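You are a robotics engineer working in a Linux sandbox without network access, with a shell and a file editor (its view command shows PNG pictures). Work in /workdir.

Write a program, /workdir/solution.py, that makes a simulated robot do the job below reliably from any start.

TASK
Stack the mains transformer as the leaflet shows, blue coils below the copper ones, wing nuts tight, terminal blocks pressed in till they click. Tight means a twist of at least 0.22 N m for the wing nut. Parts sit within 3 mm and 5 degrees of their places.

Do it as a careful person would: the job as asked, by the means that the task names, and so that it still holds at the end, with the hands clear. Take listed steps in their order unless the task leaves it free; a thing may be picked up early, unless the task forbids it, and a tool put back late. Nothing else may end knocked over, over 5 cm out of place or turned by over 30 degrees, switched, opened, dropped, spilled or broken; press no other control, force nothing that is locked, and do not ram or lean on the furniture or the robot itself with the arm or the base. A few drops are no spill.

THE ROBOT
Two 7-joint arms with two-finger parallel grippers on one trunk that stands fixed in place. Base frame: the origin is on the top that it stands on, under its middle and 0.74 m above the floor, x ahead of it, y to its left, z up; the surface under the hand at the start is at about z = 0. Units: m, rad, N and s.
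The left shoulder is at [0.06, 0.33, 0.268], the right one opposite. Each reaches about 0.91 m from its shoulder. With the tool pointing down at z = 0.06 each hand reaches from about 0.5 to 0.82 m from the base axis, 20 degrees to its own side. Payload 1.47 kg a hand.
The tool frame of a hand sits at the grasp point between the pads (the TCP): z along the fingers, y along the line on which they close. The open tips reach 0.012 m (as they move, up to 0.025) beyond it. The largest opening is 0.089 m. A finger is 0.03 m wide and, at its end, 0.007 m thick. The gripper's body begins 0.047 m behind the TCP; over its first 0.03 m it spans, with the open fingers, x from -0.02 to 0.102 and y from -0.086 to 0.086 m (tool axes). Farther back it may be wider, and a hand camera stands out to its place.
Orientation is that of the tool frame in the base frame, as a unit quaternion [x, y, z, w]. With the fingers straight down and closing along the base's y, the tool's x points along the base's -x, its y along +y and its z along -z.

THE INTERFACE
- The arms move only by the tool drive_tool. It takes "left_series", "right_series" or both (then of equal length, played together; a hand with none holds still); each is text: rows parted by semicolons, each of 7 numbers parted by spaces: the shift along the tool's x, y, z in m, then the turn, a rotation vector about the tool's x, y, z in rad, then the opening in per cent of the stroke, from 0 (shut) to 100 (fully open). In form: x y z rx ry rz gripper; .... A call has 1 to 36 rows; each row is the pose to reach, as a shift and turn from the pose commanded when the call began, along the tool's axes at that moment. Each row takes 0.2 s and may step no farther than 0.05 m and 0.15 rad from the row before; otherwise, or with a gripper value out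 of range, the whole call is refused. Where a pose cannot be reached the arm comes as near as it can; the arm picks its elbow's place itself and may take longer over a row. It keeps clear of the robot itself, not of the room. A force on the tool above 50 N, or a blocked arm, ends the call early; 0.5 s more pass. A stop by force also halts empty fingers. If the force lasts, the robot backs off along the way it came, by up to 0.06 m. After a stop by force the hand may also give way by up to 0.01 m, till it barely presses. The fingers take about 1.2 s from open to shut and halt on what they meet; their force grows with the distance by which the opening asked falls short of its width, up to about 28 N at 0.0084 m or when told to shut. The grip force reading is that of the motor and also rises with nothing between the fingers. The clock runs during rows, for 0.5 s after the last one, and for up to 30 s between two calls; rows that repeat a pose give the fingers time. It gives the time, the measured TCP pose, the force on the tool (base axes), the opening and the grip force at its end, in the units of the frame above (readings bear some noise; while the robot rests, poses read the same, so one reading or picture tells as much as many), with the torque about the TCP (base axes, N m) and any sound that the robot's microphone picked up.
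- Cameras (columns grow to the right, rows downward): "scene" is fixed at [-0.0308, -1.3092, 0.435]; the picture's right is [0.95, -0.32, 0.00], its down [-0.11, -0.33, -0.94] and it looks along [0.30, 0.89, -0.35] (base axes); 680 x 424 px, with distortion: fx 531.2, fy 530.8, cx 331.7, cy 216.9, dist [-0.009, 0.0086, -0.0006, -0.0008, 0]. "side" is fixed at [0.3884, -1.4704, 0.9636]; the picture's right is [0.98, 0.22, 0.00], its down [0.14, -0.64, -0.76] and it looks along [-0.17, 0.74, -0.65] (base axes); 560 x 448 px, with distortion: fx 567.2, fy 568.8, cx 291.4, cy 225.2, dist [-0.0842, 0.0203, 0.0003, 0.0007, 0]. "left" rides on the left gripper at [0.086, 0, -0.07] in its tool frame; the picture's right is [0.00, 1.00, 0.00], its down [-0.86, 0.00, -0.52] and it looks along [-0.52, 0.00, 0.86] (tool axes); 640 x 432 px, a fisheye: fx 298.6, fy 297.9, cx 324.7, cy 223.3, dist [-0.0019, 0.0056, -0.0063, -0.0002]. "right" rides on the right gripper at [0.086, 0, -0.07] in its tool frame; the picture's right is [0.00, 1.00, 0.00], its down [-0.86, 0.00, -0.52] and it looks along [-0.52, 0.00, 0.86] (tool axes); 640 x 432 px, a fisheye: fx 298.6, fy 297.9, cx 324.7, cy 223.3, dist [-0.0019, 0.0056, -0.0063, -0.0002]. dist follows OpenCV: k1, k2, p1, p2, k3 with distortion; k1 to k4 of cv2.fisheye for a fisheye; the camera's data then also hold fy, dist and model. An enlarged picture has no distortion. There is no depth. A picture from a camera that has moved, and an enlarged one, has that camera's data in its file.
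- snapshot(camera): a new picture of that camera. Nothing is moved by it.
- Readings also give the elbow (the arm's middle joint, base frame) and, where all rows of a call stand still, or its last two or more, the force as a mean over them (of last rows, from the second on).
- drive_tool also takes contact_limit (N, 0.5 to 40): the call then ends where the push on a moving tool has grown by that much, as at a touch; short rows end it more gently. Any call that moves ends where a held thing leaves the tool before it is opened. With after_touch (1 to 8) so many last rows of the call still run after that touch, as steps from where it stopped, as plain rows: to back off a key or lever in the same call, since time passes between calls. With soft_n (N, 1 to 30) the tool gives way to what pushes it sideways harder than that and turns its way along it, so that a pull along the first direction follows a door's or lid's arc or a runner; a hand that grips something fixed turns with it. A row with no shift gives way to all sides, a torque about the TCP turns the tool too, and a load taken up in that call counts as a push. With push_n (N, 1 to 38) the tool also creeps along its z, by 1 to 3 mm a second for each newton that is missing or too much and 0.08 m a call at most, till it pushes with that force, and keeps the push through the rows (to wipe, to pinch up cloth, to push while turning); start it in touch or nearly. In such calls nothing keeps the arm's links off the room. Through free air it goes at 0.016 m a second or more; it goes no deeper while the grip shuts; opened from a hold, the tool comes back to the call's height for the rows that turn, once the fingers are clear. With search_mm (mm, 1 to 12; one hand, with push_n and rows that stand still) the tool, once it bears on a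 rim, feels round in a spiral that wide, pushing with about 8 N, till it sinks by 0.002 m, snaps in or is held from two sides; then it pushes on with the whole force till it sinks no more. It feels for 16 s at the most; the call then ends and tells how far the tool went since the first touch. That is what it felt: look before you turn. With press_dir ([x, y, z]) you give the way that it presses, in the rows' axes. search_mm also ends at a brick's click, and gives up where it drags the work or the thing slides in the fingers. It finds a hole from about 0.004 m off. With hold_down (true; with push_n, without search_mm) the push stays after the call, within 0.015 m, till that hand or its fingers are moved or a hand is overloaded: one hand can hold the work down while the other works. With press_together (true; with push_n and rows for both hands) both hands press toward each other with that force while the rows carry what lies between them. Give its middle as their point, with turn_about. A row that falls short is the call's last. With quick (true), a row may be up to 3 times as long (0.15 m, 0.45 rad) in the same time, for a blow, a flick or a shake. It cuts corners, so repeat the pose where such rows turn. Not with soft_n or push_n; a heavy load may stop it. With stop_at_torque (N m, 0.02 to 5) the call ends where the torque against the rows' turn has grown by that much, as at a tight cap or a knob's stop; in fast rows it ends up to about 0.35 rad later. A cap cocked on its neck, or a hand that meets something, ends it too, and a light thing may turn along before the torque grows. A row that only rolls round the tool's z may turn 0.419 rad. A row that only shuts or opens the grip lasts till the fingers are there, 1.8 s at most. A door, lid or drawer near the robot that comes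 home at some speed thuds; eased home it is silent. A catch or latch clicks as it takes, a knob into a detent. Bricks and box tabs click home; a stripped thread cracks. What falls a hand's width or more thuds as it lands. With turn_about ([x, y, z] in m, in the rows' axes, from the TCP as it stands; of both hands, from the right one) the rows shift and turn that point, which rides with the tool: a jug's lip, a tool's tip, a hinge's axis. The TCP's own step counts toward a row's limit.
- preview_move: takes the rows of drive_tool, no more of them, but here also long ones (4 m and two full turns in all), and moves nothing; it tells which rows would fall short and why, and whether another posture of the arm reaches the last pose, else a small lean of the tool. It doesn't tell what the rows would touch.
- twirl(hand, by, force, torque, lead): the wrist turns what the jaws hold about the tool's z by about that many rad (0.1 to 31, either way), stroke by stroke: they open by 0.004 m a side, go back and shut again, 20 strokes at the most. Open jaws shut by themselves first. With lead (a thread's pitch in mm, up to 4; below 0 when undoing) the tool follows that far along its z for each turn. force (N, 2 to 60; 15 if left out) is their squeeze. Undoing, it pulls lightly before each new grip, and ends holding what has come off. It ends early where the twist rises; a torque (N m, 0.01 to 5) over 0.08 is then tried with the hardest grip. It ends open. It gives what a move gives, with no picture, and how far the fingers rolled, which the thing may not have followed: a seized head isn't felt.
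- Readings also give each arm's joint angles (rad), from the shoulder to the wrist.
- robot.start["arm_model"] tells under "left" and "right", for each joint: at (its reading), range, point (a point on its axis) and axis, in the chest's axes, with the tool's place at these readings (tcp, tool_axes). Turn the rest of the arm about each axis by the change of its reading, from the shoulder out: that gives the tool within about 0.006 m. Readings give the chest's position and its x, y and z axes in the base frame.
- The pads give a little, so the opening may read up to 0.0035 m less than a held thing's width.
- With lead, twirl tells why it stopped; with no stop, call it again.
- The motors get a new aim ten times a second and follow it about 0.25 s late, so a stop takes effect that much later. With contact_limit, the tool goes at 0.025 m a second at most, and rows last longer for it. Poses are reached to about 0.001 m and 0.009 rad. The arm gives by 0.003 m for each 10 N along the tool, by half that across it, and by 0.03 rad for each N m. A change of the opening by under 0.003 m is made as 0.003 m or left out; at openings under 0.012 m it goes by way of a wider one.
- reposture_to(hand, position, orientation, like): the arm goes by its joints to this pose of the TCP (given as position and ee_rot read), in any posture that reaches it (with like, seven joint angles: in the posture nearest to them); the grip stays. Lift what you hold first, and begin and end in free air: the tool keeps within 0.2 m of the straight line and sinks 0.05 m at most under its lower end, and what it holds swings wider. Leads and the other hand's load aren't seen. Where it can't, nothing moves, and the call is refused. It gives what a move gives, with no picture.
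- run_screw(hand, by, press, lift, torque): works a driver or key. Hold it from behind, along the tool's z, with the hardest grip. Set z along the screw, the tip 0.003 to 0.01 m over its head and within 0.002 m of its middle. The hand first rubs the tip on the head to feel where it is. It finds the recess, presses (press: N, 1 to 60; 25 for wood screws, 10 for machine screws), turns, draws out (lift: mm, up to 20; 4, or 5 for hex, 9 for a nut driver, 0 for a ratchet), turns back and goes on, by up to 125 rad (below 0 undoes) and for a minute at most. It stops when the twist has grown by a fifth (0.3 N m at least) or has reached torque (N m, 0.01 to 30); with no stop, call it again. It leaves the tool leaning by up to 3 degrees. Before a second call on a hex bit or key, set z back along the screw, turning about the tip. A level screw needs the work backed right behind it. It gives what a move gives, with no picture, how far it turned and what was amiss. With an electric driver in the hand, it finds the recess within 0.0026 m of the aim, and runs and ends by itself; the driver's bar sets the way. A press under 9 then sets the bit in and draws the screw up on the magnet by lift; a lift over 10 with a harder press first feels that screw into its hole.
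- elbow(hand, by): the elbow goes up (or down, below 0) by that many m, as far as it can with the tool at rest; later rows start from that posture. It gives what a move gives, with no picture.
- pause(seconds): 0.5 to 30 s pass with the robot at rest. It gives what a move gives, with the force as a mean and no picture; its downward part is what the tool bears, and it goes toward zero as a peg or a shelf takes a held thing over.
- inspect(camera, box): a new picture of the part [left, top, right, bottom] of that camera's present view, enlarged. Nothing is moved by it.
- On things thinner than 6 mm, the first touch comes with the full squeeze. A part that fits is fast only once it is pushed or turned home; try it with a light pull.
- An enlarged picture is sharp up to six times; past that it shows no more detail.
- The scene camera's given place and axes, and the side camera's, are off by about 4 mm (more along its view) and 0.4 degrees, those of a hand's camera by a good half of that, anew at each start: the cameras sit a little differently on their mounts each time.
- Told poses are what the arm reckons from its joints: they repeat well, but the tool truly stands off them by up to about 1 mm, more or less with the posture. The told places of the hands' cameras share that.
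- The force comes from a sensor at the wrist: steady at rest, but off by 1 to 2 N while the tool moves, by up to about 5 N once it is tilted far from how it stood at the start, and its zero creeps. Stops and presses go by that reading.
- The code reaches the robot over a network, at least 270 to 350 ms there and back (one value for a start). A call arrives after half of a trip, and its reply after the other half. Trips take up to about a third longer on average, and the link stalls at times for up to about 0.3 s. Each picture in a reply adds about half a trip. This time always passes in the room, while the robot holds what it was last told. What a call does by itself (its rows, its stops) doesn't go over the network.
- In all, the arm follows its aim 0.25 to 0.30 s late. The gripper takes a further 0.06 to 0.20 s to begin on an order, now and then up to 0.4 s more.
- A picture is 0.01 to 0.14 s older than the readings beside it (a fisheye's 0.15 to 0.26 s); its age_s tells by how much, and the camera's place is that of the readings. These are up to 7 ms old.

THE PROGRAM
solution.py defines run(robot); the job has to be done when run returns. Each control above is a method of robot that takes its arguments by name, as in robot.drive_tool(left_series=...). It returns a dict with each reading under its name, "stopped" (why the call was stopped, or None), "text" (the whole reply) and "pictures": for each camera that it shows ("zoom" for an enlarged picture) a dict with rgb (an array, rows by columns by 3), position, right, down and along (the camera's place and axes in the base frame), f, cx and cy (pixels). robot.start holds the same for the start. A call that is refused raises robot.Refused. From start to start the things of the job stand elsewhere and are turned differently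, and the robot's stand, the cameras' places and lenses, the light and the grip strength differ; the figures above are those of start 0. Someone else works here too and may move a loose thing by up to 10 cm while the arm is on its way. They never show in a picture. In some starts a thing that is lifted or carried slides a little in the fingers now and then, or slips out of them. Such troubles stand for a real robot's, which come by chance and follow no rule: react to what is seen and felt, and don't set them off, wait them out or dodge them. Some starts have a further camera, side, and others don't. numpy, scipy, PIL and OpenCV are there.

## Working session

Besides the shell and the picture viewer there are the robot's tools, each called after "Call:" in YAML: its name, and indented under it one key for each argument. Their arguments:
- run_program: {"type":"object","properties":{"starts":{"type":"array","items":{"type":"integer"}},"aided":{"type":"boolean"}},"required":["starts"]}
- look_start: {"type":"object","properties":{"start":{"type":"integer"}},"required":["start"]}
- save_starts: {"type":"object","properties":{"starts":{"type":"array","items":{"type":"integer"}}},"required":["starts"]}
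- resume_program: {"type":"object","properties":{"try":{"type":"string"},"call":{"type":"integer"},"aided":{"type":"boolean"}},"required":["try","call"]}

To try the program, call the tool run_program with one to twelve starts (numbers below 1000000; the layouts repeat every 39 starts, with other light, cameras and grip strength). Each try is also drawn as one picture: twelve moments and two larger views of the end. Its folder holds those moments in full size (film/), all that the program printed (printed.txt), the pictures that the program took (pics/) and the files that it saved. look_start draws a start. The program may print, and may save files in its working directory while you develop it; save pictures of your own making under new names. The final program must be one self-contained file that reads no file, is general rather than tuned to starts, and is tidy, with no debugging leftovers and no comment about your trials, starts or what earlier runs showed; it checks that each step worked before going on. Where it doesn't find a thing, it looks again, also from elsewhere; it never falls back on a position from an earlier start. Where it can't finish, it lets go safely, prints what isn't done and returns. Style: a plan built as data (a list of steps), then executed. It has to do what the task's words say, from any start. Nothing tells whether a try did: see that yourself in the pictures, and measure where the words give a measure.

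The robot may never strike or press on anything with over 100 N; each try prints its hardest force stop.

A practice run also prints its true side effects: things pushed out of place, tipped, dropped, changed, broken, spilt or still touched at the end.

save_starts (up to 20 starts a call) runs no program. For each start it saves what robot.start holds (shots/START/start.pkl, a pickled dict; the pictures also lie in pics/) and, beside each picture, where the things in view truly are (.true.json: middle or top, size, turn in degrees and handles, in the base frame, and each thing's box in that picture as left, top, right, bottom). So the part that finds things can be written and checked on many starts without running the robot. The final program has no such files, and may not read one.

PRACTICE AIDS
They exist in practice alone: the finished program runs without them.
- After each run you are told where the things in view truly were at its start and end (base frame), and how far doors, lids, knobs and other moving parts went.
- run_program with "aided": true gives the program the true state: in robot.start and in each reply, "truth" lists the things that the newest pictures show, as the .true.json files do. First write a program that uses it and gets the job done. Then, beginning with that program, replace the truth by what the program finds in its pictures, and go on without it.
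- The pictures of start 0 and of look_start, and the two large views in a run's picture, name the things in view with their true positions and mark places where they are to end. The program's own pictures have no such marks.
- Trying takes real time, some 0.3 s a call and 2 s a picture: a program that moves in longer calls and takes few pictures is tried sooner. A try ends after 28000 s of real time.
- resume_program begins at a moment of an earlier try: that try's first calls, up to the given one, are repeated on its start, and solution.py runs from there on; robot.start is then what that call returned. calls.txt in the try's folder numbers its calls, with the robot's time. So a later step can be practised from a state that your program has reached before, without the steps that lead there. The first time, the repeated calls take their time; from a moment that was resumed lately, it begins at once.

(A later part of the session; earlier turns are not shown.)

```bash
cd /workdir && cat src/c_vision.py
```

```text
# ---------------------------------------------------------------- pictures and model fitting

EDGE_FLOOR = 3.0                    # grey levels a pixel at which an edge counts by half
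ON_TOP = np.array([5 * MM, 5 * MM, 0.05 * MM, 0.001, 0.001, 0.2])
LOOSE = np.array([5 * MM, 5 * MM, 3 * MM, 0.2, 0.2, 0.2])
MOUNT_PLAY = np.array([2.5 * MM] * 3 + [0.004] * 3)


def sample(image, pixels):
    flat = pixels.reshape(-1, 2).astype(np.float32)
    padded = np.pad(flat, ((0, -len(flat) % 1024), (0, 0))).reshape(-1, 1024, 2)
    values = cv2.remap(image, padded, None, cv2.INTER_LINEAR)
    return values.reshape(-1, image.shape[2])[:len(flat)].reshape(*pixels.shape[:-1], -1)


def edge_field(image, blur):
    """Edge strength (0 to 1) times the cosine and sine of twice the edge's direction."""
    smooth = cv2.GaussianBlur(image, (0, 0), blur)
    gx, gy = (cv2.Sobel(smooth, cv2.CV_32F, *order) * (max(blur, 1.0) / 8) for order in ((1, 0), (0, 1)))
    xx, yy, xy = (gx * gx).mean(2), (gy * gy).mean(2), (gx * gy).mean(2)
    return np.dstack([yy - xx, -2 * xy]) / (xx + yy + EDGE_FLOOR ** 2)[..., None]


def doubled(directions):
    x, y = directions[..., 0], directions[..., 1]
    return np.stack([x * x - y * y, 2 * x * y], -1)


def colour_match(image, colour):
    """How well white-balanced pixels fit a named colour, from 0 to 1."""
    red, green, blue = np.moveaxis(np.log(image + 4), -1, 0)
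    warm, leafy = red - blue, green - (red + blue) / 2
    margin = {
        "red": lambda: np.minimum(red - green - 0.45, -leafy - 0.15),
        "blue": lambda: np.minimum(-warm - 0.6, blue - green - 0.35),
        "green": lambda: leafy - 0.3,
        "wood": lambda: np.minimum(warm - 0.25, leafy + 0.05),
        "brown": lambda: np.minimum(warm - 0.25, leafy + 0.12),
        "pale": lambda: np.minimum(0.35 - np.hypot(warm - 0.08, 2 * leafy), green - 4.75),
        "grey": lambda: 0.35 - np.hypot(warm, 2 * leafy),
    }[colour]()
    return np.clip(0.5 + margin / 0.2, 0, 1)


class Picture:
    """A picture of a hand's camera. The hand holds the correction of the camera's mount."""

    def __init__(self, data, hand):
        self.data, self.hand = data, hand
        self.tool, self.opening = hand.pose, hand.opening
        self.image = data["rgb"].astype(np.float32)
        axes = Rotation.from_matrix(np.stack([data["right"], data["down"], data["along"]], 1)).as_matrix()
        self.told_mount = inverse(self.tool) @ make_pose(axes, data["position"])
        self.cache = {}

    @property
    def camera(self):
        return self.tool @ self.hand.mount_error @ self.told_mount

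    def project(self, points):
        data = self.data
        local = to_local(self.camera, points)
        if data.get("model") == "fisheye":
            off_axis = np.maximum(np.hypot(local[..., 0], local[..., 1]), 1e-9)
            angle = np.minimum(np.arctan2(off_axis, local[..., 2]), 1.3)
            scale = angle * np.polyval([*data["dist"][::-1], 1], angle ** 2) / off_axis
        else:
            scale = 1 / np.maximum(local[..., 2], 1e-3)
        return local[..., :2] * scale[..., None] * (data["f"], data.get("fy", data["f"])) + (data["cx"], data["cy"])

    def inside(self, pixels):
        height, width = self.image.shape[:2]
        within = (pixels > 3).all(-1) & (pixels < (width - 4, height - 4)).all(-1)
        if self.data.get("model") == "fisheye":
            within &= np.linalg.norm(pixels - (self.data["cx"], self.data["cy"]), axis=-1) < self.data["f"]
        return within

    def footprint(self):
        """The part of the bench (x, y from and to) that the picture shows well."""
        ticks = np.arange(-0.4, 0.41, 0.02)
        points = np.array(list(itertools.product(ticks, ticks, [0.0]))) + self.camera[:3, 3] * (1, 1, 0)
        steep = unit(self.camera[:3, 3] - points)[:, 2] > 0.74
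        points = points[self.inside(self.project(points)) & steep, :2]
        return np.concatenate([points.min(0, initial=9), points.max(0, initial=-9)])

    def pixel_size(self, point):
        return np.linalg.norm(point - self.camera[:3, 3]) / self.data["f"]

    def directions(self, points, tangents):
        pixels = self.project(points)
        return pixels, unit(self.project(points + 1e-4 * tangents) - pixels)

    def filtered(self, function, blur):
        blur = 0.7 * 1.5 ** max(0, round(math.log(max(blur, 0.7) / 0.7, 1.5)))
        if (function, blur) not in self.cache:
            self.cache[function, blur] = function(self.image, blur)
        return self.cache[function, blur]

    def balanced(self, pixels):
        """Colours at the pixels, with the cast of the picture's grey parts taken out."""
        if "cast" not in self.cache:
            colours = self.image[::4, ::4].reshape(-1, 3) + 1
            grey = colours[(colours.max(1) < 1.35 * colours.min(1)) & (colours.min(1) > 40)]
            self.cache["cast"] = np.median(grey / grey.mean(1, keepdims=True), 0) if len(grey) > 500 else 1
        return (sample(self.image, pixels) / self.cache["cast"]).astype(np.float32)

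    def unhidden(self, points, others):
        eye = self.camera[:3, 3]
        free = self.inside(self.project(points))
        hiders = [(thing.shape.solids, self.tool @ self.hand.in_hand if thing is self.hand.load else thing.pose)
                  for thing in others]
        for solids, pose in [(hand_solids(self.opening), self.tool), *hiders]:
            free &= ~hidden_by(solids, to_local(pose, eye), to_local(pose, points), -0.8 * MM)
        return free

    def shows(self, thing, others):
        """Whether the thing is in plain view, and not far off."""
        points = to_world(thing.pose, thing.shape.edges[:, :3])
        steep = unit(self.camera[:3, 3] - thing.pose[:3, 3])[2] > 0.74
        return steep and self.unhidden(points, [other for other in others if other.shape.edges.size]).mean() > 0.7

    def explained(self, things):
        """A mask of the pixels that the hand and the things take up; of a board, only its rim."""
        mask = np.zeros(self.image.shape[:2], np.uint8)
        grid = np.array(list(itertools.product((-1, -0.5, 0, 0.5, 1), repeat=3)))
        solids = [(hand_solids(self.opening), self.tool)]
        for thing in things:
            if thing.kind == "board":
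                rim = self.project(to_world(thing.pose, thing.shape.edges[:, :3]))
                for column, row in np.clip(rim, -99, 999).astype(int).tolist():
                    cv2.circle(mask, (column, row), 3, 1, -1)
            elif thing.kind not in ("pedestal", "blocks"):
                solids.append((thing.shape.solids, thing.pose))
        for solid, pose in [(solid, pose) for group, pose in solids for solid in group]:
            points = to_world(pose, solid[:3] + grid * (solid[3:6] + 2 * MM))
            points = points[(points[:, 2] > -5 * MM) & (points[:, 2] < self.camera[2, 3] - 0.02)]
            if len(points):
                cv2.fillConvexPoly(mask, cv2.convexHull(np.clip(self.project(points), -999, 1999).astype(np.int32)), 1)
        return mask[..., None].astype(np.float32)

    def visible_edges(self, shape, pose, others):
        eye = to_local(pose, self.camera[:3, 3])
        edges = shape.outline(eye)
        edges = edges[~hidden_by(shape.solids, eye, edges[:, :3], 0.45 * MM)]
        return edges[self.unhidden(to_world(pose, edges[:, :3]), others)]


def blurred(image, blur):
    return cv2.GaussianBlur(image, (0, 0), blur)


def nearest_edges(picture, points, tangents, reach):
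    """For each model sample: the edge found across it, the way across, and whether there is one."""
    pixels, along = picture.directions(points, tangents)
    across = along[:, ::-1] * (-1, 1)
    span = max(1.5, reach / picture.pixel_size(points.mean(0)))
    step = max(0.5, span / 8)
    offsets = np.arange(-math.ceil(span / step) - 2, math.ceil(span / step) + 3) * step
    grid = (pixels[:, None, None] + offsets[:, None, None] * across[:, None, None]
            + np.arange(-2, 3)[:, None] * max(1.0, step) * along[:, None, None])
    profile = sample(picture.filtered(blurred, step), grid).mean(2)
    slope = np.sqrt(((profile[:, 2:] - profile[:, :-2]) ** 2).mean(2))
    before, peak, after = slope[:, :-2], slope[:, 1:-1], slope[:, 2:]
    offsets = offsets[2:-2]
    merit = ((peak >= before) & (peak > after)) * peak / (peak + 12) * np.exp(-0.7 * (offsets / span) ** 2)
    best = (np.arange(len(points)), merit.argmax(1))
    fine = 0.5 * (before - after)[best] / np.minimum((before - 2 * peak + after)[best], -1e-6)
    found = (merit[best] > 0) & (peak[best] > 2.0)
    return pixels + across * (offsets[best[1]] + step * np.clip(fine, -1, 1))[:, None], across, found


def edge_equations(picture, shape, pose, others, reach):
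    """Distances (m) from the model's edges to the seen ones, their points, and their gradients."""
    edges = picture.visible_edges(shape, pose, others)
    if len(edges) < 6:
        return np.zeros(0), np.zeros((0, 3)), np.zeros((0, 3))
    points = to_world(pose, edges[:, :3])
    seen, across, found = nearest_edges(picture, points, edges[:, 3:] @ pose[:3, :3].T, reach)
    pixels = picture.project(points)
    gradient = np.stack([((picture.project(points + 1e-5 * e) - pixels) * across).sum(1) for e in np.eye(3)], 1) / 1e-5
    scale = np.linalg.norm(gradient, axis=1)
    return (((seen - pixels) * across).sum(1) / scale)[found], points[found], (gradient / scale[:, None])[found]


def twist_rows(frame, points, gradient):
    local = gradient @ frame[:3, :3]
    return np.hstack([local, np.cross(to_local(frame, points), local)])


def refine(shape, pose, pictures, others, play=ON_TOP, axes=np.eye(3), reach=2 * MM, calibrate=False):
    """Moves the model onto the pictures' edges, within play along axes; may fit the mount too."""
    start = make_pose(axes, pose[:3, 3])
    hand = pictures[0].hand
    play = np.concatenate([play, MOUNT_PLAY if calibrate else np.full(6, 1e-9)])
    twist = np.concatenate([np.zeros(6), to_twist(hand.mount_error) if calibrate else np.zeros(6)])
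    body = inverse(start) @ pose
    for stage in np.repeat(np.geomspace(reach, min(reach, 0.45 * MM), 4), 2):
        normal, pull = np.diag(play ** -2.0), -twist * play ** -2.0
        for picture in pictures:
            miss, points, gradient = edge_equations(picture, shape, pose, others, stage)
            rows = np.hstack([twist_rows(make_pose(axes, pose[:3, 3]), points, gradient),
                              -twist_rows(picture.tool, points, gradient)])
            noise = max(stage / 3, 0.4 * picture.pixel_size(pose[:3, 3]))
            weights = 0.25 / (noise ** 2 + miss ** 2)
            normal += rows.T @ (rows * weights[:, None])
            pull += rows.T @ (miss * weights)
        twist += play * np.linalg.solve(normal * np.outer(play, play), pull * play)
        pose = start @ from_twist(twist[:6]) @ body
        if calibrate:
            hand.mount_error = from_twist(twist[6:])
    return pose


def support(shape, pose, pictures, others):
    """How much of the model's visible outline the pictures bear out; about 1 for a good fit."""
    votes = []
    for picture in pictures:
        edges = picture.visible_edges(shape, pose, others)
        if len(edges):
            pixels, along = picture.directions(to_world(pose, edges[:, :3]), edges[:, 3:] @ pose[:3, :3].T)
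            strengths = picture.filtered(edge_field, 0.2 * MM / picture.pixel_size(pose[:3, 3]))
            votes += list((sample(strengths, pixels) * doubled(along)).sum(1))
    return float(np.sum(votes) / max(len(votes), 30)) / shape.crisp


def sweep(shape, pose, pictures, others, spans, step, axes=np.eye(3)):
    """The best pose on a grid that runs over spans (three shifts, three turns) along axes."""
    steps = [step] * 3 + [min(1.2 * step / shape.radius, 0.12)] * 3
    ticks = [np.arange(-round(span / s), round(span / s) + 1) * s for span, s in zip(spans, steps)]
    shifts = np.array(list(itertools.product(*ticks[:3]))) @ axes.T
    best = (-1.0, pose)
    for angles in itertools.product(*ticks[3:]):
        turned = make_pose(Rotation.from_rotvec(axes @ angles).as_matrix() @ pose[:3, :3], pose[:3, 3])
        total, count = np.zeros(len(shifts)), 0
        for picture in pictures:
            edges = picture.visible_edges(shape, turned, others)
            edges = edges[::1 + len(edges) // 150]
            if len(edges):
                points = to_world(turned, edges[:, :3])
                along = picture.directions(points, edges[:, 3:] @ turned[:3, :3].T)[1]
                strengths = picture.filtered(edge_field, 0.4 * step / picture.pixel_size(pose[:3, 3]))
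                total += (sample(strengths, picture.project(points + shifts[:, None])) * doubled(along)).sum((1, 2))
                count += len(edges)
        scores = total / max(count, 30)
        if scores.max() > best[0]:
            best = (scores.max(), shift(*shifts[scores.argmax()]) @ turned)
    return best[1]


def face_colour(shape, lying, pose, pictures, others):
    """How well the colour of the thing's upper face fits."""
    points = to_world(pose @ inverse(lying.pose), np.c_[lying.face, np.full(len(lying.face), lying.level)])
    votes = [vote for picture in pictures for vote in
             colour_match(picture.balanced(picture.project(points)), shape.colour)[picture.unhidden(points, others)]]
    return float(np.mean(votes)) if votes else 0.0


def face_template(shape, lying, heading, cell):
    """The upper face's edges and colour as a correlation kernel."""
    pose = turn(Z, heading) @ lying.pose
    eye = to_local(pose, np.array([0.0, 1e-3, 5.0]))
    edges = shape.outline(eye)
    edges = edges[~hidden_by(shape.solids, eye, edges[:, :3], 0.45 * MM)]
    points, tangents = to_world(pose, edges[:, :3]), edges[:, 3:] @ pose[:3, :3].T
    level = (abs(points[:, 2] - lying.level) < 2.5 * MM) & (abs(tangents[:, 2]) < 0.5)
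    half = math.ceil(np.linalg.norm(points[level, :2], axis=1).max() / cell) + 1
    kernel = np.zeros((2 * half + 1, 2 * half + 1, 3), np.float32)
    columns, rows = np.rint(points[level, :2] / cell + half).astype(int).T
    np.add.at(kernel[..., :2], (rows, columns), doubled(unit(tangents[level, :2])) / level.sum())
    columns, rows = np.rint(lying.face @ turn(Z, heading)[:2, :2].T / cell + half).astype(int).T
    np.add.at(kernel[..., 2], (rows, columns), 0.5 / len(rows))
    return kernel


def detect(kind, lying, floor, picture, area, others, count):
    """Likely poses of a kind lying on a floor, from its upper face; area is x, y from and to."""
    shape = SHAPES[kind]
    cell = float(np.clip(shape.radius / 25, 1.4 * MM, 3 * MM))
    margin = shape.radius + 2 * cell
    xs, ys = (np.arange(area[k] - margin, area[k + 2] + margin, cell) for k in (X, Y))
    plane = np.dstack([*np.meshgrid(xs, ys), np.full((len(ys), len(xs)), floor + lying.level)])
    pixels = picture.project(plane)
    view = blurred(picture.balanced(pixels), 0.5)
    layers = np.dstack([edge_field(view, 1.0), colour_match(view, shape.colour) - 1])
    layers[..., :2] *= 1 - sample(picture.explained(others), pixels)
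    layers = np.where(picture.inside(pixels)[..., None], layers, (0, 0, -1)).astype(np.float32)
    best, headings = np.full(plane.shape[:2], -1.0), np.zeros(plane.shape[:2])
    for heading in np.arange(0, lying.period + 1e-6, min(2.2 * cell / shape.radius, 0.2)):
        kernel = face_template(shape, lying, heading, cell)
        scores = np.pad(cv2.matchTemplate(layers, kernel, cv2.TM_CCORR), len(kernel) // 2, constant_values=-1)
        headings[scores > best] = heading
        best = np.maximum(best, scores)
    best[(plane[..., :2] < area[:2]).any(2) | (plane[..., :2] > area[2:]).any(2)] = -1
    poses = []
    while len(poses) < count and best.max() > 0.15:
        peak = np.unravel_index(best.argmax(), best.shape)
        best[np.linalg.norm(plane - plane[peak], axis=2) < max(0.012, 0.3 * shape.radius)] = -1
        pose = shift(*plane[peak][:2], floor) @ turn(Z, headings[peak]) @ lying.pose
        if all(distance_to(t.shape.solids, to_local(t.pose, pose[:3, 3])) > -1 * MM for t in others):
            poses.append(pose)
    return poses
```

```bash
cd /workdir && cat src/d_arm.py src/e_bench.py
```

```text
# ---------------------------------------------------------------- arms and hands

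STROKE = 0.0887
ROW_SHIFT, ROW_TURN, ROWS_A_CALL = 0.045, 0.135, 36
JOINT_MARGIN = 0.08
FAR = 30 * MM


def polar(poses, base):
    """Radius and bearing from an arm's base, height, bearing less heading, and lean."""
    x, y = poses[..., 0, 3] - base[0], poses[..., 1, 3] - base[1]
    bearing = np.arctan2(y, x)
    twist = wrapped(bearing - heading_of(poses))
    return np.stack([np.hypot(x, y), bearing, poses[..., 2, 3], twist, lean_of(poses)], -1)


def heading_of(poses):
    return np.arctan2(poses[..., 0, 1], -poses[..., 1, 1])


def lean_of(poses):
    return np.arctan2(poses[..., 2, 0], -poses[..., 2, 2])


def from_polar(place, base):
    radius, bearing, height, twist, lean = place
    position = (base[0] + radius * math.cos(bearing), base[1] + radius * math.sin(bearing), height)
    return tool_pose(position, bearing - twist, lean)


class Arm:
    """The joints of one arm, to judge beforehand which poses it reaches in comfort."""

    def __init__(self, model, chest):
        axes, points = np.array(model["axis"]) @ chest[:3, :3].T, to_world(chest, np.array(model["point"]))
        self.at, self.base, self.hand_side = np.array(model["at"]), points[0], round(axes[0, 2])
        self.low, self.high = (np.array(model["range"]) + (JOINT_MARGIN, -JOINT_MARGIN)).T
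        self.tool = chest @ make_pose(np.transpose(model["tool_axes"]), model["tcp"])
        self.axes, self.points = np.c_[axes, np.zeros(7)], np.c_[points, np.ones(7)]
        self.screws = np.zeros((7, 4, 4))
        self.screws[:, :3, :3] = np.cross(np.eye(3), axes[:, None])
        self.screws[:, :3, 3] = np.cross(points, axes)

    def forward(self, joints):
        """Tool poses, and each joint's axis and a point on it."""
        frames, axes, points = np.tile(np.eye(4), (len(joints), 1, 1)), [], []
        for k, screw in enumerate(self.screws):
            axes.append(frames[:, :3] @ self.axes[k])
            points.append(frames[:, :3] @ self.points[k])
            angle = (joints[:, k] - self.at[k])[:, None, None]
            frames = frames @ (np.eye(4) + np.sin(angle) * screw + (1 - np.cos(angle)) * (screw @ screw))
        return frames @ self.tool, np.stack(axes, 1), np.stack(points, 1)

    def solve(self, poses):
        """Joint angles for the poses, and a cost that grows near the limits (inf: out of reach)."""
        place = polar(poses @ shift(z=-0.25), self.base)
        joints = np.tile([0.0, 0.2, 0.0, 2.0, 0.0, 1.0, 0.0], (len(poses), 1))
        joints[:, 0], joints[:, 6] = self.hand_side * place[:, 1], self.hand_side * place[:, 3]
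        freedom = np.array([1, 1, 0.25, 1, 1, 1, 1])
        for _ in range(24):
            tools, axes, points = self.forward(joints)
            turns = Rotation.from_matrix(poses[:, :3, :3] @ tools[:, :3, :3].swapaxes(1, 2)).as_rotvec()
            miss = np.c_[poses[:, :3, 3] - tools[:, :3, 3], 0.3 * turns]
            rates = np.dstack([np.cross(axes, tools[:, None, :3, 3] - points), 0.3 * axes]) * freedom[:, None]
            step = (rates @ np.linalg.solve(rates.swapaxes(1, 2) @ rates + 2e-4 * np.eye(6), miss[..., None]))[..., 0]
            step /= np.maximum(1, abs(step).max(1, keepdims=True) / 0.35)
            joints = np.clip(joints + step * freedom, self.low, self.high)
        room = np.minimum(joints - self.low, self.high - joints).min(1)
        stretch = np.linalg.norm(points[:, 5] - self.base, axis=1)
        cost = (0.6 * np.clip(1 - room / 0.3, 0, 1) + np.clip((stretch - 0.6) / 0.04, 0, 2)
                + 0.3 * abs(joints[:, 2]) + 0.2 * joints[:, 4] ** 2 + 0.03 * joints[:, 6] ** 2)
        return joints, np.where((np.linalg.norm(miss, axis=1) < 1.5 * MM) & (stretch < 0.643), cost, np.inf)

    def link_balls(self, joints):
        """Balls (x, y, z, radius) round the wrist and forearm."""
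        points = self.forward(joints)[2]
        shares = np.array([0.0, 0.25, 0.5])[:, None]
        middles = points[:, None, 5] * (1 - shares) + points[:, None, 3] * shares
        return np.dstack([middles, np.full(middles.shape[:2], 0.065)])


def tip_balls(opening):
    """Balls (x, y, z, radius) that fill the finger tips, in the tool frame."""
    y, tip = opening / 2 / MM, tip_reach(opening) / MM
    half = [(x, y + out, tip - 1.2, 1.2) for x in (-14.3, -7, 0, 7, 14.3) for out in (1.2, 5.8)]
    half += [(x, y + 3.5, tip - back, 3.5) for x in (-12, -4, 4, 12) for back in (6, 13)]
    return np.vstack([half, np.multiply(half, (1, -1, 1, 1))]) * MM


def hand_balls(opening):
    """Balls that fill fingers, body and camera."""
    y, tip = opening / 2 / MM, tip_reach(opening) / MM
    half = [(x, y + 3.5, tip - back, 3.5) for x in (-12, 12) for back in (22, 31, 40)]
    half += [(x, y + 7, tip - back, 7) for x in (-4, 4) for back in (21, 32, 43)]
    half += [(x, y + out, tip - back, 13) for x in (-3, 3) for out, back in ((12, 53), (24, 65), (36, 79))]
    half += [(0, 11, -65, 20), (0, 32, -65, 20), (0, 26, -95, 28), (0, 15, -140, 40),
             (-42, 10, -105, 16), (-42, 10, -122, 16)]
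    middle = [(93, 0, -83, 25), (50, 0, -122, 12), (64, 0, -112, 12), (78, 0, -103, 12),
              (0, 0, -190, 52), (0, 0, -240, 55)]
    return np.vstack([tip_balls(opening), np.vstack([half, np.multiply(half, (1, -1, 1, 1)), middle]) * MM])


def load_balls(shape):
    """Balls that fill a carried part, in its own frame."""
    half = (abs(shape.solids[:, :3]) + shape.solids[:, 3:6]).max(0)
    radius = max(half.min(), 7 * MM)
    ticks = [np.linspace(-1, 1, math.ceil(h / radius)) * max(h - radius, 0) for h in half]
    return np.array([(*middle, 1.3 * radius) for middle in itertools.product(*ticks)])


def moved_balls(poses, balls):
    middles = balls[..., :3] @ poses[..., :3, :3].swapaxes(-1, -2) + poses[..., None, :3, 3]
    return np.concatenate([middles, np.broadcast_to(balls[..., 3:], (*middles.shape[:-1], 1))], -1)


def clearance(balls, things, above=-np.inf, below=np.inf):
    """The least distance, up to FAR, of each set of balls from the solids whose tops lie in a range."""
    gaps = np.full(balls.shape[:-1], FAR)
    for thing in things:
        solids = thing.shape.solids
        tops = to_world(thing.pose, solids[:, :3])[:, 2] + solids[:, 3:6] @ abs(thing.pose[2, :3])
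        solids = solids[(tops > above) & (tops <= below)]
        if len(solids):
            local = to_local(thing.pose, balls[..., :3])
            reach = balls[..., 3:] + FAR
            near = ((local > (solids[:, :3] - solids[:, 3:6]).min(0) - reach)
                    & (local < (solids[:, :3] + solids[:, 3:6]).max(0) + reach)).all(-1)
            gaps[near] = np.minimum(gaps[near], distance_to(solids, local[near]) - balls[near][:, 3])
    return gaps.min(-1)


def between(start, end, shift_step=ROW_SHIFT, turn_step=ROW_TURN):
    """Evenly spaced poses after start up to end."""
    twist = to_twist(inverse(start) @ end)
    count = max(1, math.ceil(np.linalg.norm(twist[:3]) / shift_step - 1e-6),
                math.ceil(np.linalg.norm(twist[3:]) / turn_step - 1e-6))
    return [start @ from_twist(twist * k / count) for k in range(1, count + 1)]


class Hand:
    """One arm with its gripper and camera.

    Rows count from the commanded pose, which the robot does not tell and reaches with some
    scatter. It is kept as aim: the sum of the rows, drawn toward the readings.
    """

    def __init__(self, robot, name):
        self.robot, self.name = robot, name
        start = robot.start
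        self.arm = Arm(start["arm_model"][name], make_pose(np.transpose(start["chest axes"]), start["chest position"]))
        self.mount_error, self.calibrated = np.eye(4), False
        self.load, self.held_width, self.heard = None, 0.0, ""
        self.gripped = self.in_hand = np.eye(4)     # the load in the tool frame: as gripped, as last seen
        self.read(start)
        self.asked = self.opening
        self.lens = Picture(start["pictures"][name], self)

    def read(self, reply, aim=None, trust=0.35):
        self.pose = make_pose(Rotation.from_quat(reply[self.name + "_ee_rot"]).as_matrix(),
                              reply[self.name + "_position"])
        self.aim = self.pose if aim is None else aim @ from_twist(trust * to_twist(inverse(aim) @ self.pose))
        self.opening = reply[self.name + "_opening"]
        self.joints = np.array(reply[self.name + "_joint angles"])
        self.force = np.array(reply[self.name + "_ft_force"])
        self.torque = np.array(reply[self.name + "_wrist_torque"])
        self.heard += str(reply.get("heard", ""))
        if self.load:
            self.load.pose = self.pose @ self.in_hand

    @property
    def clicked(self):
        """Whether a push fit has been heard to go home, and not to come out again."""
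        return max(self.heard.rfind("snap"), self.heard.rfind("click")) > self.heard.rfind("pop")

    def series(self, poses):
        share = float(np.clip(100 * self.asked / STROKE, 0, 100))
        rows = np.array([to_twist(inverse(self.aim) @ pose) for pose in poses])
        for before, row in zip(rows, rows[1:]):
            if np.linalg.norm(row[3:] - before[3:]) > math.pi:
                row[3:] -= 2 * math.pi * unit(row[3:])
        return {self.name + "_series": ";".join(" ".join(f"{v:.5f}" for v in (*row, share)) for row in rows)}

    def drive(self, rows, trust=0.35, **options):
        """Plays the poses as rows, and tells why the robot stopped early, if it did."""
        reply = self.robot.drive_tool(**self.series(rows), **options)
        short = any("out of reach" in key for key in reply)
        self.read(reply, None if short or reply["stopped"] or "push_n" in options else rows[-1], trust)
        if self.load and self.opening < self.held_width - 5 * MM:
            raise Lost(f"the {self.load.kind} slipped from the fingers")
        if short:
            raise Trouble(f"the {self.name} arm fell short")
        return reply["stopped"]

    def follow(self, poses):
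        """Moves through free air along the poses."""
        rows = [row for a, b in zip([self.aim, *poses], poses) for row in between(a, b)]
        while rows:
            rows = between(self.aim, rows[0])[:-1] + rows + rows[-1:] * (len(rows) < ROWS_A_CALL)
            stopped = self.drive(rows[:ROWS_A_CALL], 0.35 if len(rows) < 5 else 0.8)
            if stopped:
                raise Trouble(f"the {self.name} hand was stopped: {stopped}")
            rows = rows[ROWS_A_CALL:]

    def lower(self, pose, limit, step):
        """Comes straight down to the pose until the push grows by limit; tells how far above it that was."""
        top = raised(pose, self.aim[2, 3] - pose[2, 3])
        rows = between(self.aim, top, 1 * MM, 0.02) + between(top, pose, max(step, (top - pose)[2, 3] / 24))
        stopped = self.drive(rows[-ROWS_A_CALL:], 0.1, contact_limit=limit)
        short = self.pose[2, 3] - pose[2, 3]
        if stopped and gap_between(self.pose, pose) < 1.5 * MM:
            self.aim = raised(pose, short)
        return short

    def sink(self, pose, limit, step):
        """Lowers again after each touch, for as long as that gains ground."""
        before, short = np.inf, self.lower(pose, limit, step)
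        while 1.5 * MM < short < before - 0.6 * MM:
            before, short = short, self.lower(pose, limit, step)
        return short

    def rise(self, height):
        self.follow([raised(self.aim, height)])

    def roll(self, axis, angle, step, descent=0.0, **options):
        """Turns clockwise about the upright through the point axis, sinking by descent."""
        shares = np.linspace(0, 1, 1 + min(math.ceil(abs(angle) / step), ROWS_A_CALL))[1:]
        return self.drive([shift(*axis[:2], -descent * share) @ turn(Z, -angle * share) @ shift(*-axis[:2]) @ self.aim
                           for share in shares], **options)

    def would_reach(self, poses):
        poses = poses[::-1][::1 + len(poses) // ROWS_A_CALL][::-1]
        return "fall short" not in self.robot.preview_move(**self.series(poses))["text"]

    def set_fingers(self, opening):
        self.asked = min(opening, STROKE)
        self.drive([self.aim] * 2, 0.0)

    def snapshot(self):
        return Picture(self.robot.snapshot(camera=self.name)["pictures"][self.name], self)

    def zoom(self, point, size):
        """An enlarged picture that spans size at the point."""
        point = to_world(self.lens.tool @ inverse(self.pose), point)
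        height, width = self.lens.image.shape[:2]
        half = int(np.clip(size / 2 / self.lens.pixel_size(point), 45, 170))
        column, row = np.clip(self.lens.project(point), half, (width - half, height - half)).astype(int).tolist()
        box_asked = [column - half, row - half, column + half, row + half]
        return Picture(self.robot.inspect(camera=self.name, box=box_asked)["pictures"]["zoom"], self)

    def balls(self):
        """Balls round the hand and what it carries, in the tool frame."""
        own = hand_balls(max(self.opening, self.asked))
        return np.vstack([own, moved_balls(self.in_hand, load_balls(self.load.shape))]) if self.load else own


# ---------------------------------------------------------------- what lies on the bench

# Kind, how many there are, and the height of what it is laid out on.
KIT = [("board", 1, 0), ("bar", 1, 12), ("spacer", 4, 17), ("blue coil", 2, 0), ("copper coil", 2, 0),
       ("sleeve", 2, 10), ("washer", 2, 18), ("yoke", 1, 0), ("terminal", 2, 0), ("nut", 2, 0)]
LAID_OUT_AT = {kind: height * MM for kind, _, height in KIT}
BENCH_HALF_WIDTH = 0.56
FOUND_SUPPORT, FOUND_COLOUR = 0.4, 0.45


def overlap(one, other):
    return np.concatenate([np.maximum(one[:2], other[:2]), np.minimum(one[2:], other[2:])])


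def square_about(pose, half):
    return np.concatenate([pose[:2, 3] - half, pose[:2, 3] + half])


def distinct(things):
    """The things by falling score, less those that lie within a better one."""
    kept = []
    for thing in sorted(things, key=lambda thing: -thing.score):
        if all(gap_between(thing.pose, other.pose) > min(thing.shape.radius, 20 * MM) for other in kept):
            kept.append(thing)
    return kept


class Bench:
    """The things that have been found, and where."""

    def __init__(self):
        self.things = [Thing("robot", np.eye(4))]
        self.fitted = {}        # the parts that are in place, with their seats
        self.room = Thing("room", np.eye(4))
        self.area = np.array([-0.05, -1.05, 0.7, 0.7])

    def of_kind(self, kind):
        return [thing for thing in self.things if thing.kind == kind]

    def loose(self, kind):
        return [thing for thing in self.of_kind(kind) if thing not in self.fitted]

    def besides(self, *left_out):
        return [thing for thing in self.things if thing not in left_out]

    def obstacles(self, hand, *left_out):
        return self.besides(*left_out) + [self.room, Thing("parked arm", shift(hand.arm.base[0], -hand.arm.base[1]))]

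    def floor_under(self, point):
        """The height of the highest low top of a holder under the point."""
        column = np.array([(point[0], point[1], z) for z in np.arange(40, -1, -1) * MM])
        gaps = np.min([distance_to(thing.shape.solids, to_local(thing.pose, column))
                       for thing in self.things if not thing.shape.grips], 0)
        return float(column[gaps < 0.5 * MM, 2].max(initial=0.0))

    def judged(self, kind, pose, picture):
        pose = refine(SHAPES[kind], pose, [picture], self.things, reach=3 * MM)
        return Thing(kind, pose, support(SHAPES[kind], pose, [picture], self.things))

    def candidates(self, kind, lying, floor, picture, area):
        """Things of the kind that the picture bears out, lying on the floor or on a holder above it."""
        shape, eye = SHAPES[kind], picture.camera[:3, 3]
        for pose in detect(kind, lying, floor, picture, area, self.things, 8):
            rise = self.floor_under(pose[:3, 3]) if shape.grips and not floor else 0
            pose = shift(*(eye - pose[:3, 3]) * rise / (eye[2] - pose[2, 3])) @ pose
            if face_colour(shape, lying, pose, [picture], self.things) > FOUND_COLOUR / 2:
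                thing = self.judged(kind, pose, picture)
                if thing.score > FOUND_SUPPORT and face_colour(shape, lying, thing.pose, [picture],
                                                               self.things) > FOUND_COLOUR:
                    yield thing

    def find(self, kind, count, pictures, area, ways):
        """Adds the likeliest things of the kind; ways are pairs of a rest and a floor."""
        found = []
        for picture in pictures if count else []:
            seen = overlap(overlap(area, picture.footprint()), picture.camera[1, 3] + np.array([-9, -0.22, 9, 0.22]))
            if min(seen[2:] - seen[:2]) > 0.02:
                found += [thing for way in ways for thing in self.candidates(kind, *way, picture, seen)]
        found = distinct(found)[:count + 4]
        for thing in found:
            views = [self.judged(kind, thing.pose, picture).score for picture in pictures
                     if picture.shows(thing, self.things)]
            thing.score = float(np.mean([thing.score, *views]))
        found = [thing for thing in distinct(found)[:count] if thing.score > FOUND_SUPPORT]
        self.things += found
        return found

    def find_core(self, pictures):
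        if not self.find("core", 1, pictures, self.area, [(SHAPES["core"].rests[0], 0.0)]):
            return False
        self.core = self.of_kind("core")[0]
        middle = self.core.pose[1, 3]
        self.room.pose = shift(y=middle)
        self.area[1::2] = middle - BENCH_HALF_WIDTH, middle + BENCH_HALF_WIDTH
        shape = SHAPES["leaflet"]
        near = [picture for picture in pictures if abs(picture.camera[1, 3] - middle) < 0.45]
        pose = sweep(shape, shift(0.54, middle) @ shape.rests[0].pose, near, [], (0.06, 0.25, 0, 0, 0, 0.14), 6 * MM)
        self.things.append(Thing("leaflet", refine(shape, pose, near, [], ON_TOP, reach=8 * MM)))
        return True

    def find_kit(self, pictures):
        for kind, count, _ in KIT:
            shape = SHAPES[kind]
            for thing in self.find(kind, count - len(self.of_kind(kind)), pictures, self.area,
                                   [(shape.rests[0], LAID_OUT_AT[kind])]):
                if shape.holder:
                    self.things.append(Thing(shape.holder, raised(thing.pose, -thing.pose[2, 3])))
            for board in self.of_kind("board"):
                if sum(to_local(board.pose, washer.pose[:3, 3])[1] for washer in self.of_kind("washer")) > 0:
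                    board.pose = board.pose @ turn(Z, math.pi)

    def free_spots(self, thing, near):
        """Bare places on the bench for the thing, spread out, the best first."""
        xs, ys = np.arange(0.14, 0.52, 0.02), np.arange(self.area[1] + 0.1, self.area[3] - 0.1, 0.02)
        points = np.array(list(itertools.product(xs, ys, [5 * MM])))
        room = np.min([distance_to(t.shape.solids, to_local(t.pose, points)) for t in self.besides(thing)], 0)
        room -= thing.shape.radius
        cost = np.linalg.norm(points[:, :2] - near, axis=1) + 5 * np.clip(0.06 - room, 0, None)
        cost[room < 15 * MM] = np.inf
        while np.isfinite(cost.min()):
            best = points[cost.argmin()]
            cost[np.linalg.norm(points - best, axis=1) < 0.09] = np.inf
            yield shift(best[0], best[1])
```

```bash
cd /workdir && cat src/f_planner.py src/h_plan.py
```

```text
# ---------------------------------------------------------------- choosing grips and routes

LEANS = (math.radians(-32), math.radians(62))
FINGER_ROOM, LET_GO_ROOM = 6 * MM, 3 * MM       # between a pad and the part, going in and coming out
PAD_HALF_WIDTH, TIP_CLEAR = 15.5 * MM, 0.7 * MM
LOOK_HEIGHT = 70 * MM
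EXTRA_LEG, GOOD_ROUTE = 1.5, 2.0


@dataclass(eq=False)
class Grip:
    tool: np.ndarray        # in the part's frame
    width: float
    cost: float


@dataclass(eq=False)
class Seat:
    """Where a part is to go. It is lowered the last rise over or into the holder."""
    pose: np.ndarray        # in the frame of the holder, or of the base if there is none
    holder: Thing = None
    rise: float = 0.0
    leans: tuple = LEANS

    @property
    def place(self):
        return self.holder.pose @ self.pose if self.holder else self.pose


@dataclass(eq=False)
class Leg:
    hand: Hand
    grip: Grip
    seat: Seat
    last: bool


def undersides(shape, standing=False):
    """The shape's resting poses, one for each side that it can lie on."""
    poses = [lying.pose @ same for lying in shape.rests if lying.stands or not standing for same in shape.alike]
    return list({tuple(np.round(pose[2], 4) + 0.0): pose for pose in poses[::-1]}.values())


def floor_of(shape, pose):
    """The height of what the thing rests on."""
    return pose[2, 3] - max(undersides(shape), key=lambda side: side[2, :3] @ pose[2, :3])[2, 3]


def rolled_poses(shape, pose):
    """The pose, and those of the rests that the thing can roll into from it."""
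    poses = [pose]
    for side in undersides(shape):
        up = pose[:3, :3] @ side[2, :3]
        if 0.1 < math.acos(np.clip(up[Z], -1, 1)) < 0.7:
            tipped = Rotation.align_vectors([(0, 0, 1)], [up])[0].as_matrix()
            poses.append(make_pose(tipped @ pose[:3, :3], pose[:3, 3]))
    return poses


def best_cover(patch, floors):
    """Where the middle of the pads' tip goes (tool x, z) to cover the patch best, clear of the floors."""
    tips = np.dstack(np.meshgrid(np.arange(-16, 16.1, 1), np.arange(-8, 16.1, 0.25))).reshape(-1, 2) * MM
    tips += patch.mean(0)
    for down, depth in floors:
        tips = tips[tips @ down + PAD_HALF_WIDTH * abs(down[0]) <= depth + 1e-6]
    if not len(tips):
        return None, 0.0
    offset = patch - tips[:, None]
    inside = np.minimum(PAD_HALF_WIDTH - abs(offset[..., 0]), -offset[..., 1])
    cover = np.clip(inside / (3.5 * MM), 0, 1).mean(1)
    best = np.argmax(cover - 2 * abs(tips[:, 0] - patch[:, 0].mean()) - tips[:, 1])
    return tips[best], float(cover[best])


@functools.cache
def grips_of(kind):
    """All ways to hold a part with the closing axis level and the tips clear of what it lies on."""
    shape, grips = SHAPES[kind], {}
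    sides = undersides(shape)
    for (axis, width, patch), sign, angle in itertools.product(shape.grips, (1, -1), np.arange(24) * math.pi / 12):
        ahead = np.eye(3)[Z if abs(axis[Z]) < 0.5 else Y]
        frame = make_pose(np.stack([np.cross(sign * axis, ahead), sign * axis, ahead], 1), (0, 0, 0)) @ turn(Y, angle)
        floors = [(-(side @ frame)[2, ::2], side[2, 3]) for side in sides
                  if abs((side @ frame)[2, 1]) < 0.01 and LEANS[0] < lean_of(side @ frame) < LEANS[1]]
        for dips in itertools.product({-TIP_CLEAR, shape.dip or -TIP_CLEAR}, repeat=len(floors)) if floors else []:
            tip, cover = best_cover(to_local(frame, patch)[:, ::2],
                                    [(down, depth + dip) for (down, depth), dip in zip(floors, dips)])
            if cover > 0.12:
                tool = frame @ shift(tip[0], 0, tip[1] - tip_reach(width))
                balls = moved_balls(tool, hand_balls(width + 2 * FINGER_ROOM))
                if clearance(balls, [Thing(kind, np.eye(4))]) > 2 * MM:
                    grips[np.round(tool, 5).tobytes()] = Grip(tool, width, 2.5 * (1 - cover))
    return list(grips.values())


class Planner:
    """Finds the hand, the grip and the stops by which a part gets to its seat."""

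    def __init__(self, bench, hands):
        self.bench, self.hands = bench, hands
        self.failed = []        # tool poses that a hand did not reach after all

    def tool_costs(self, hand, tools, width, thing, floor, rise, placing):
        """What speaks against working at the tool poses, coming down from above (inf: impossible)."""
        joints, costs = hand.arm.solve(tools)
        for other, tool in self.failed:
            if other is hand:
                costs[np.linalg.norm((tools - tool)[:, :3] * (0.2, 0.2, 0.2, 1), axis=(1, 2)) < 0.04] = np.inf
        good = np.flatnonzero(np.isfinite(costs))
        if len(good):
            tools, top = tools[good], rise + (LOOK_HEIGHT / 2 if placing else LOOK_HEIGHT)
            obstacles = self.bench.obstacles(hand, thing)
            room = LET_GO_ROOM if placing else FINGER_ROOM
            balls = moved_balls(tools, np.vstack([tip_balls(width), hand_balls(width + 2 * room)]))
            balls = np.hstack([balls, hand.arm.link_balls(joints[good])]) + (0, 0, thing.shape.dip * placing, 0)
            under = clearance(balls, obstacles, below=floor + 1.5 * MM)
            beside = np.min([clearance(balls + (0, 0, height, 0), obstacles, above=floor + 1.5 * MM)
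                             for height in np.linspace(0, top, 2 + int(top / 0.025))], 0)
            costs[good] += (0.5 * hand.arm.solve(raised(tools, top))[1] + 1.2 * abs(lean_of(tools))
                            + np.clip(1 - beside / (12 * MM), 0, 1))
            costs[good[(under < -0.6 * MM) | (beside < 1.5 * MM)]] = np.inf
        return costs

    def costs(self, thing, poses, placing, rise=0.0, allowed=LEANS):
        """Costs by pose, hand and grip of taking the thing from, or putting it in, each of the poses."""
        grips = grips_of(thing.kind)
        widths = np.array([grip.width for grip in grips])
        tools = np.array(poses)[:, None] @ np.array([grip.tool for grip in grips])
        leans = lean_of(tools)
        usable = (abs(tools[..., 2, 1]) < 0.12) & (leans > allowed[0] - 0.03) & (leans < allowed[1] + 0.03)
        floor = floor_of(thing.shape, poses[0])
        costs = np.full((len(self.hands), *usable.shape), np.inf)
        for width in set(widths[usable.any(0)]):
            chosen = usable & (widths == width)
            _, first, back = np.unique(np.round(tools[chosen] + 1e-7, 4), axis=0, return_index=True, return_inverse=True)
            for k, hand in enumerate(self.hands):
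                costs[k, chosen] = self.tool_costs(hand, tools[chosen][first], width, thing, floor, rise,
                                                   placing)[back.ravel()]
        return costs.swapaxes(0, 1) + [grip.cost / 2 for grip in grips]

    def stops(self, thing, seat):
        """Groups of seats in which the thing could wait for another grip, the likeliest first."""
        for board in self.bench.of_kind("board") if thing.kind == "terminal" else []:
            for side in (1, -1):
                slot = shift(0, side * 35 * MM, BOARD_TOP + 8 * MM)
                if clearance(np.r_[(board.pose @ slot)[:3, 3], 0.02][None], self.bench.besides(board, thing)) > 0:
                    yield [Seat(slot @ turn(Z, angle), board, 7 * MM) for angle in (0, math.pi)]
        halfway = (thing.pose[:2, 3] + 2 * seat.place[:2, 3]) / 3
        for spot in itertools.islice(self.bench.free_spots(thing, halfway), 12):
            yield [Seat(spot @ turn(Z, k * math.pi / 6) @ side) for side in undersides(thing.shape, True)
                   for k in range(12)]

    def leg(self, thing, costs, seat, last):
        hand, grip = np.unravel_index(costs.argmin(), costs.shape)
        return Leg(self.hands[hand], grips_of(thing.kind)[grip], seat, last)

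    def first_leg(self, thing, seat):
        """The first leg of the cheapest route, of up to three legs, from where the thing is to the seat."""
        start = self.costs(thing, [thing.pose], False)[0]
        seats = [replace(seat, pose=seat.pose @ same)
                 for same in (symmetries(12) if thing.shape.spins else thing.shape.alike)]
        ends = self.costs(thing, [each.place for each in seats], True, seat.rise, seat.leans)
        direct = (start + ends).min((1, 2))
        best, leg = direct.min(), self.leg(thing, start + ends[direct.argmin()], seats[direct.argmin()], True)
        firsts, lasts = [], []
        for count, group in enumerate(self.stops(thing, seat)):
            if best < GOOD_ROUTE + 1.5 * count or np.isinf(start).all() or np.isinf(ends).all():
                break
            poses = [stop.place for stop in group]
            settled = [max(rolled_poses(thing.shape, pose), key=lambda each: abs(each[2, X])) for pose in poses]
            for stop, put, take in zip(group, self.costs(thing, poses, True, group[0].rise),
                                       self.costs(thing, settled, False)):
                firsts.append(((start + put).min() + EXTRA_LEG, stop, start + put, take))
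                lasts.append(((take + ends.min(0)).min(), stop, put))
            firsts, lasts = ([entry for entry in entries if np.isfinite(entry[0])] for entries in (firsts, lasts))
            for there, stop, costs, take in sorted(firsts, key=lambda entry: entry[0])[:60]:
                onward = min([(take + ends.min(0)).min()]
                             + [(take + put).min() + EXTRA_LEG + rest_cost
                                for rest_cost, _, put in sorted(lasts, key=lambda entry: entry[0])[:30]])
                if there + onward < best:
                    best, leg = there + onward, self.leg(thing, costs, stop, False)
        if np.isinf(best):
            raise GiveUp(f"no hand can bring the {thing.kind} to its place")
        return leg

    def turning_hand(self, place):
        """The hand that is most at ease pointing straight down on the place."""
        def cost(hand):
            tool = tool_pose(place[:3, 3], polar(place, hand.arm.base)[1])
            return hand.arm.solve(np.array([raised(tool, 0.02), raised(tool, 0.07)]))[1].sum() - 0.5 * hand.calibrated
        return min(self.hands, key=cost)

    def way_out(self, leg):
        """A leg that sets the hand's load down with the grip that it has."""
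        thing = leg.hand.load
        for group in self.stops(thing, leg.seat):
            costs = self.costs(thing, [stop.place for stop in group], True, group[0].rise)
            costs = costs[:, self.hands.index(leg.hand), grips_of(thing.kind).index(leg.grip)]
            if np.isfinite(costs.min()):
                return replace(leg, seat=group[costs.argmin()], last=False)
        raise GiveUp(f"there is no room to set the {thing.kind} down")

    def path(self, hand, end):
        """A swing round the arm's base to the end pose, high enough above all things."""
        base, balls = hand.arm.base, hand.balls()
        obstacles = self.bench.obstacles(hand, hand.load)
        first, last = polar(hand.pose, base), polar(end, base)
        if abs(first[3]) > 2 and first[3] * hand.arm.hand_side * hand.joints[6] < 0:
            first[3] -= math.copysign(2 * math.pi, first[3])
        change = abs(last - first)
        count = 2 + int(max(change[0] / 0.03, change[1] * max(first[0], last[0]) / 0.03, *(change[3:] / 0.12)))
        shares = np.linspace(0, 1, count)
        paths = []
        for bulge in (0.0, -0.08, 0.08, -0.16, 0.16, -0.28):
            places = first + shares[:, None] * (last - first)
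            places[:, 0] += bulge * np.sin(math.pi * shares) ** 0.5
            poses = np.array([from_polar(place, base) for place in places])
            spread = moved_balls(poses, balls)
            lowest = (spread[..., 2] - spread[..., 3]).min(1)
            lifts = np.maximum(0.12 - lowest, 0) if count > 3 else np.zeros(count)
            margins = np.clip(np.minimum(shares, 1 - shares) * count * 6 * MM, 1 * MM, 18 * MM)
            for _ in range(16):
                spread = moved_balls(np.array([raised(*pair) for pair in zip(poses, lifts)]), balls)
                blocked = clearance(spread, obstacles) < margins
                lifts += 0.02 * blocked
                if not blocked.any():
                    break
            heights = np.pad(places[:, 2] + lifts, 1, mode="edge")
            poses[:, 2, 3] = np.max([heights[:-2], heights[1:-1], heights[2:]], 0)
            joints, costs = hand.arm.solve(poses[1:])
            if not blocked.any() and clearance(hand.arm.link_balls(joints), obstacles[:-1]).min() > 0:
                paths.append((min(costs.max(), 9) + 10 * lifts.max() + 2 * abs(bulge), [*poses, end]))
                if paths[-1][0] < 1.2:
                    break
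        for _, poses in sorted(paths, key=lambda entry: entry[0]):
            if hand.would_reach(poses):
                return poses
        return None


# ---------------------------------------------------------------- the leaflet's steps

@dataclass
class Step:
    kind: str
    x: float            # the part's middle along the core (mm)
    z: float            # and its height (mm)
    rise: float         # how far it is lowered over its leg or stud (mm)
    finish: callable = Worker.put
    holder: str = "core"
    leans: tuple = LEANS


def pair(kind, x, bottom, height, over):
    return [Step(kind, side * x, bottom + height / 2, over - bottom) for side in (1, -1)]


PLAN = [
    *pair("spacer", LEG, PLATE_TOP, 6, LEG_TOP),
    *pair("blue coil", LEG, PLATE_TOP + 6, 28, LEG_TOP),
    *pair("spacer", LEG, PLATE_TOP + 34, 6, LEG_TOP),
    *pair("copper coil", LEG, PLATE_TOP + 40, 28, LEG_TOP),
    Step("yoke", 0, LEG_TOP + 12, 0),
    *pair("sleeve", STUD, COLLAR_TOP, 94, STUD_TOP),
    Step("bar", 0, BAR_TOP - 4, STUD_TOP - BAR_TOP + 8),
    *pair("washer", STUD, BAR_TOP, 3, STUD_TOP),
    *(Step("nut", side * STUD, STUD_TOP + 6.3, 4.2, Worker.screw, leans=(LEANS[0], QUARTER)) for side in (1, -1)),
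    *(Step("terminal", side * SOCKET, 4 + 8, 7, Worker.plug, "bar", (0, 0)) for side in (1, -1)),
]


def run(robot):
    worker, done = Worker(robot), 0
    try:
        worker.find_everything()
        for step in PLAN:
            holder = worker.bench.of_kind(step.holder)[0]
            seat = Seat(shift(step.x * MM, 0, step.z * MM), holder, step.rise * MM, step.leans)
            worker.fit(step.kind, seat, step.finish)
            done += 1
    except (Trouble, robot.Refused) as trouble:
        print(f"Stopped: {trouble}. Not done: {', '.join(step.kind for step in PLAN[done:])}.")
    worker.withdraw()
```

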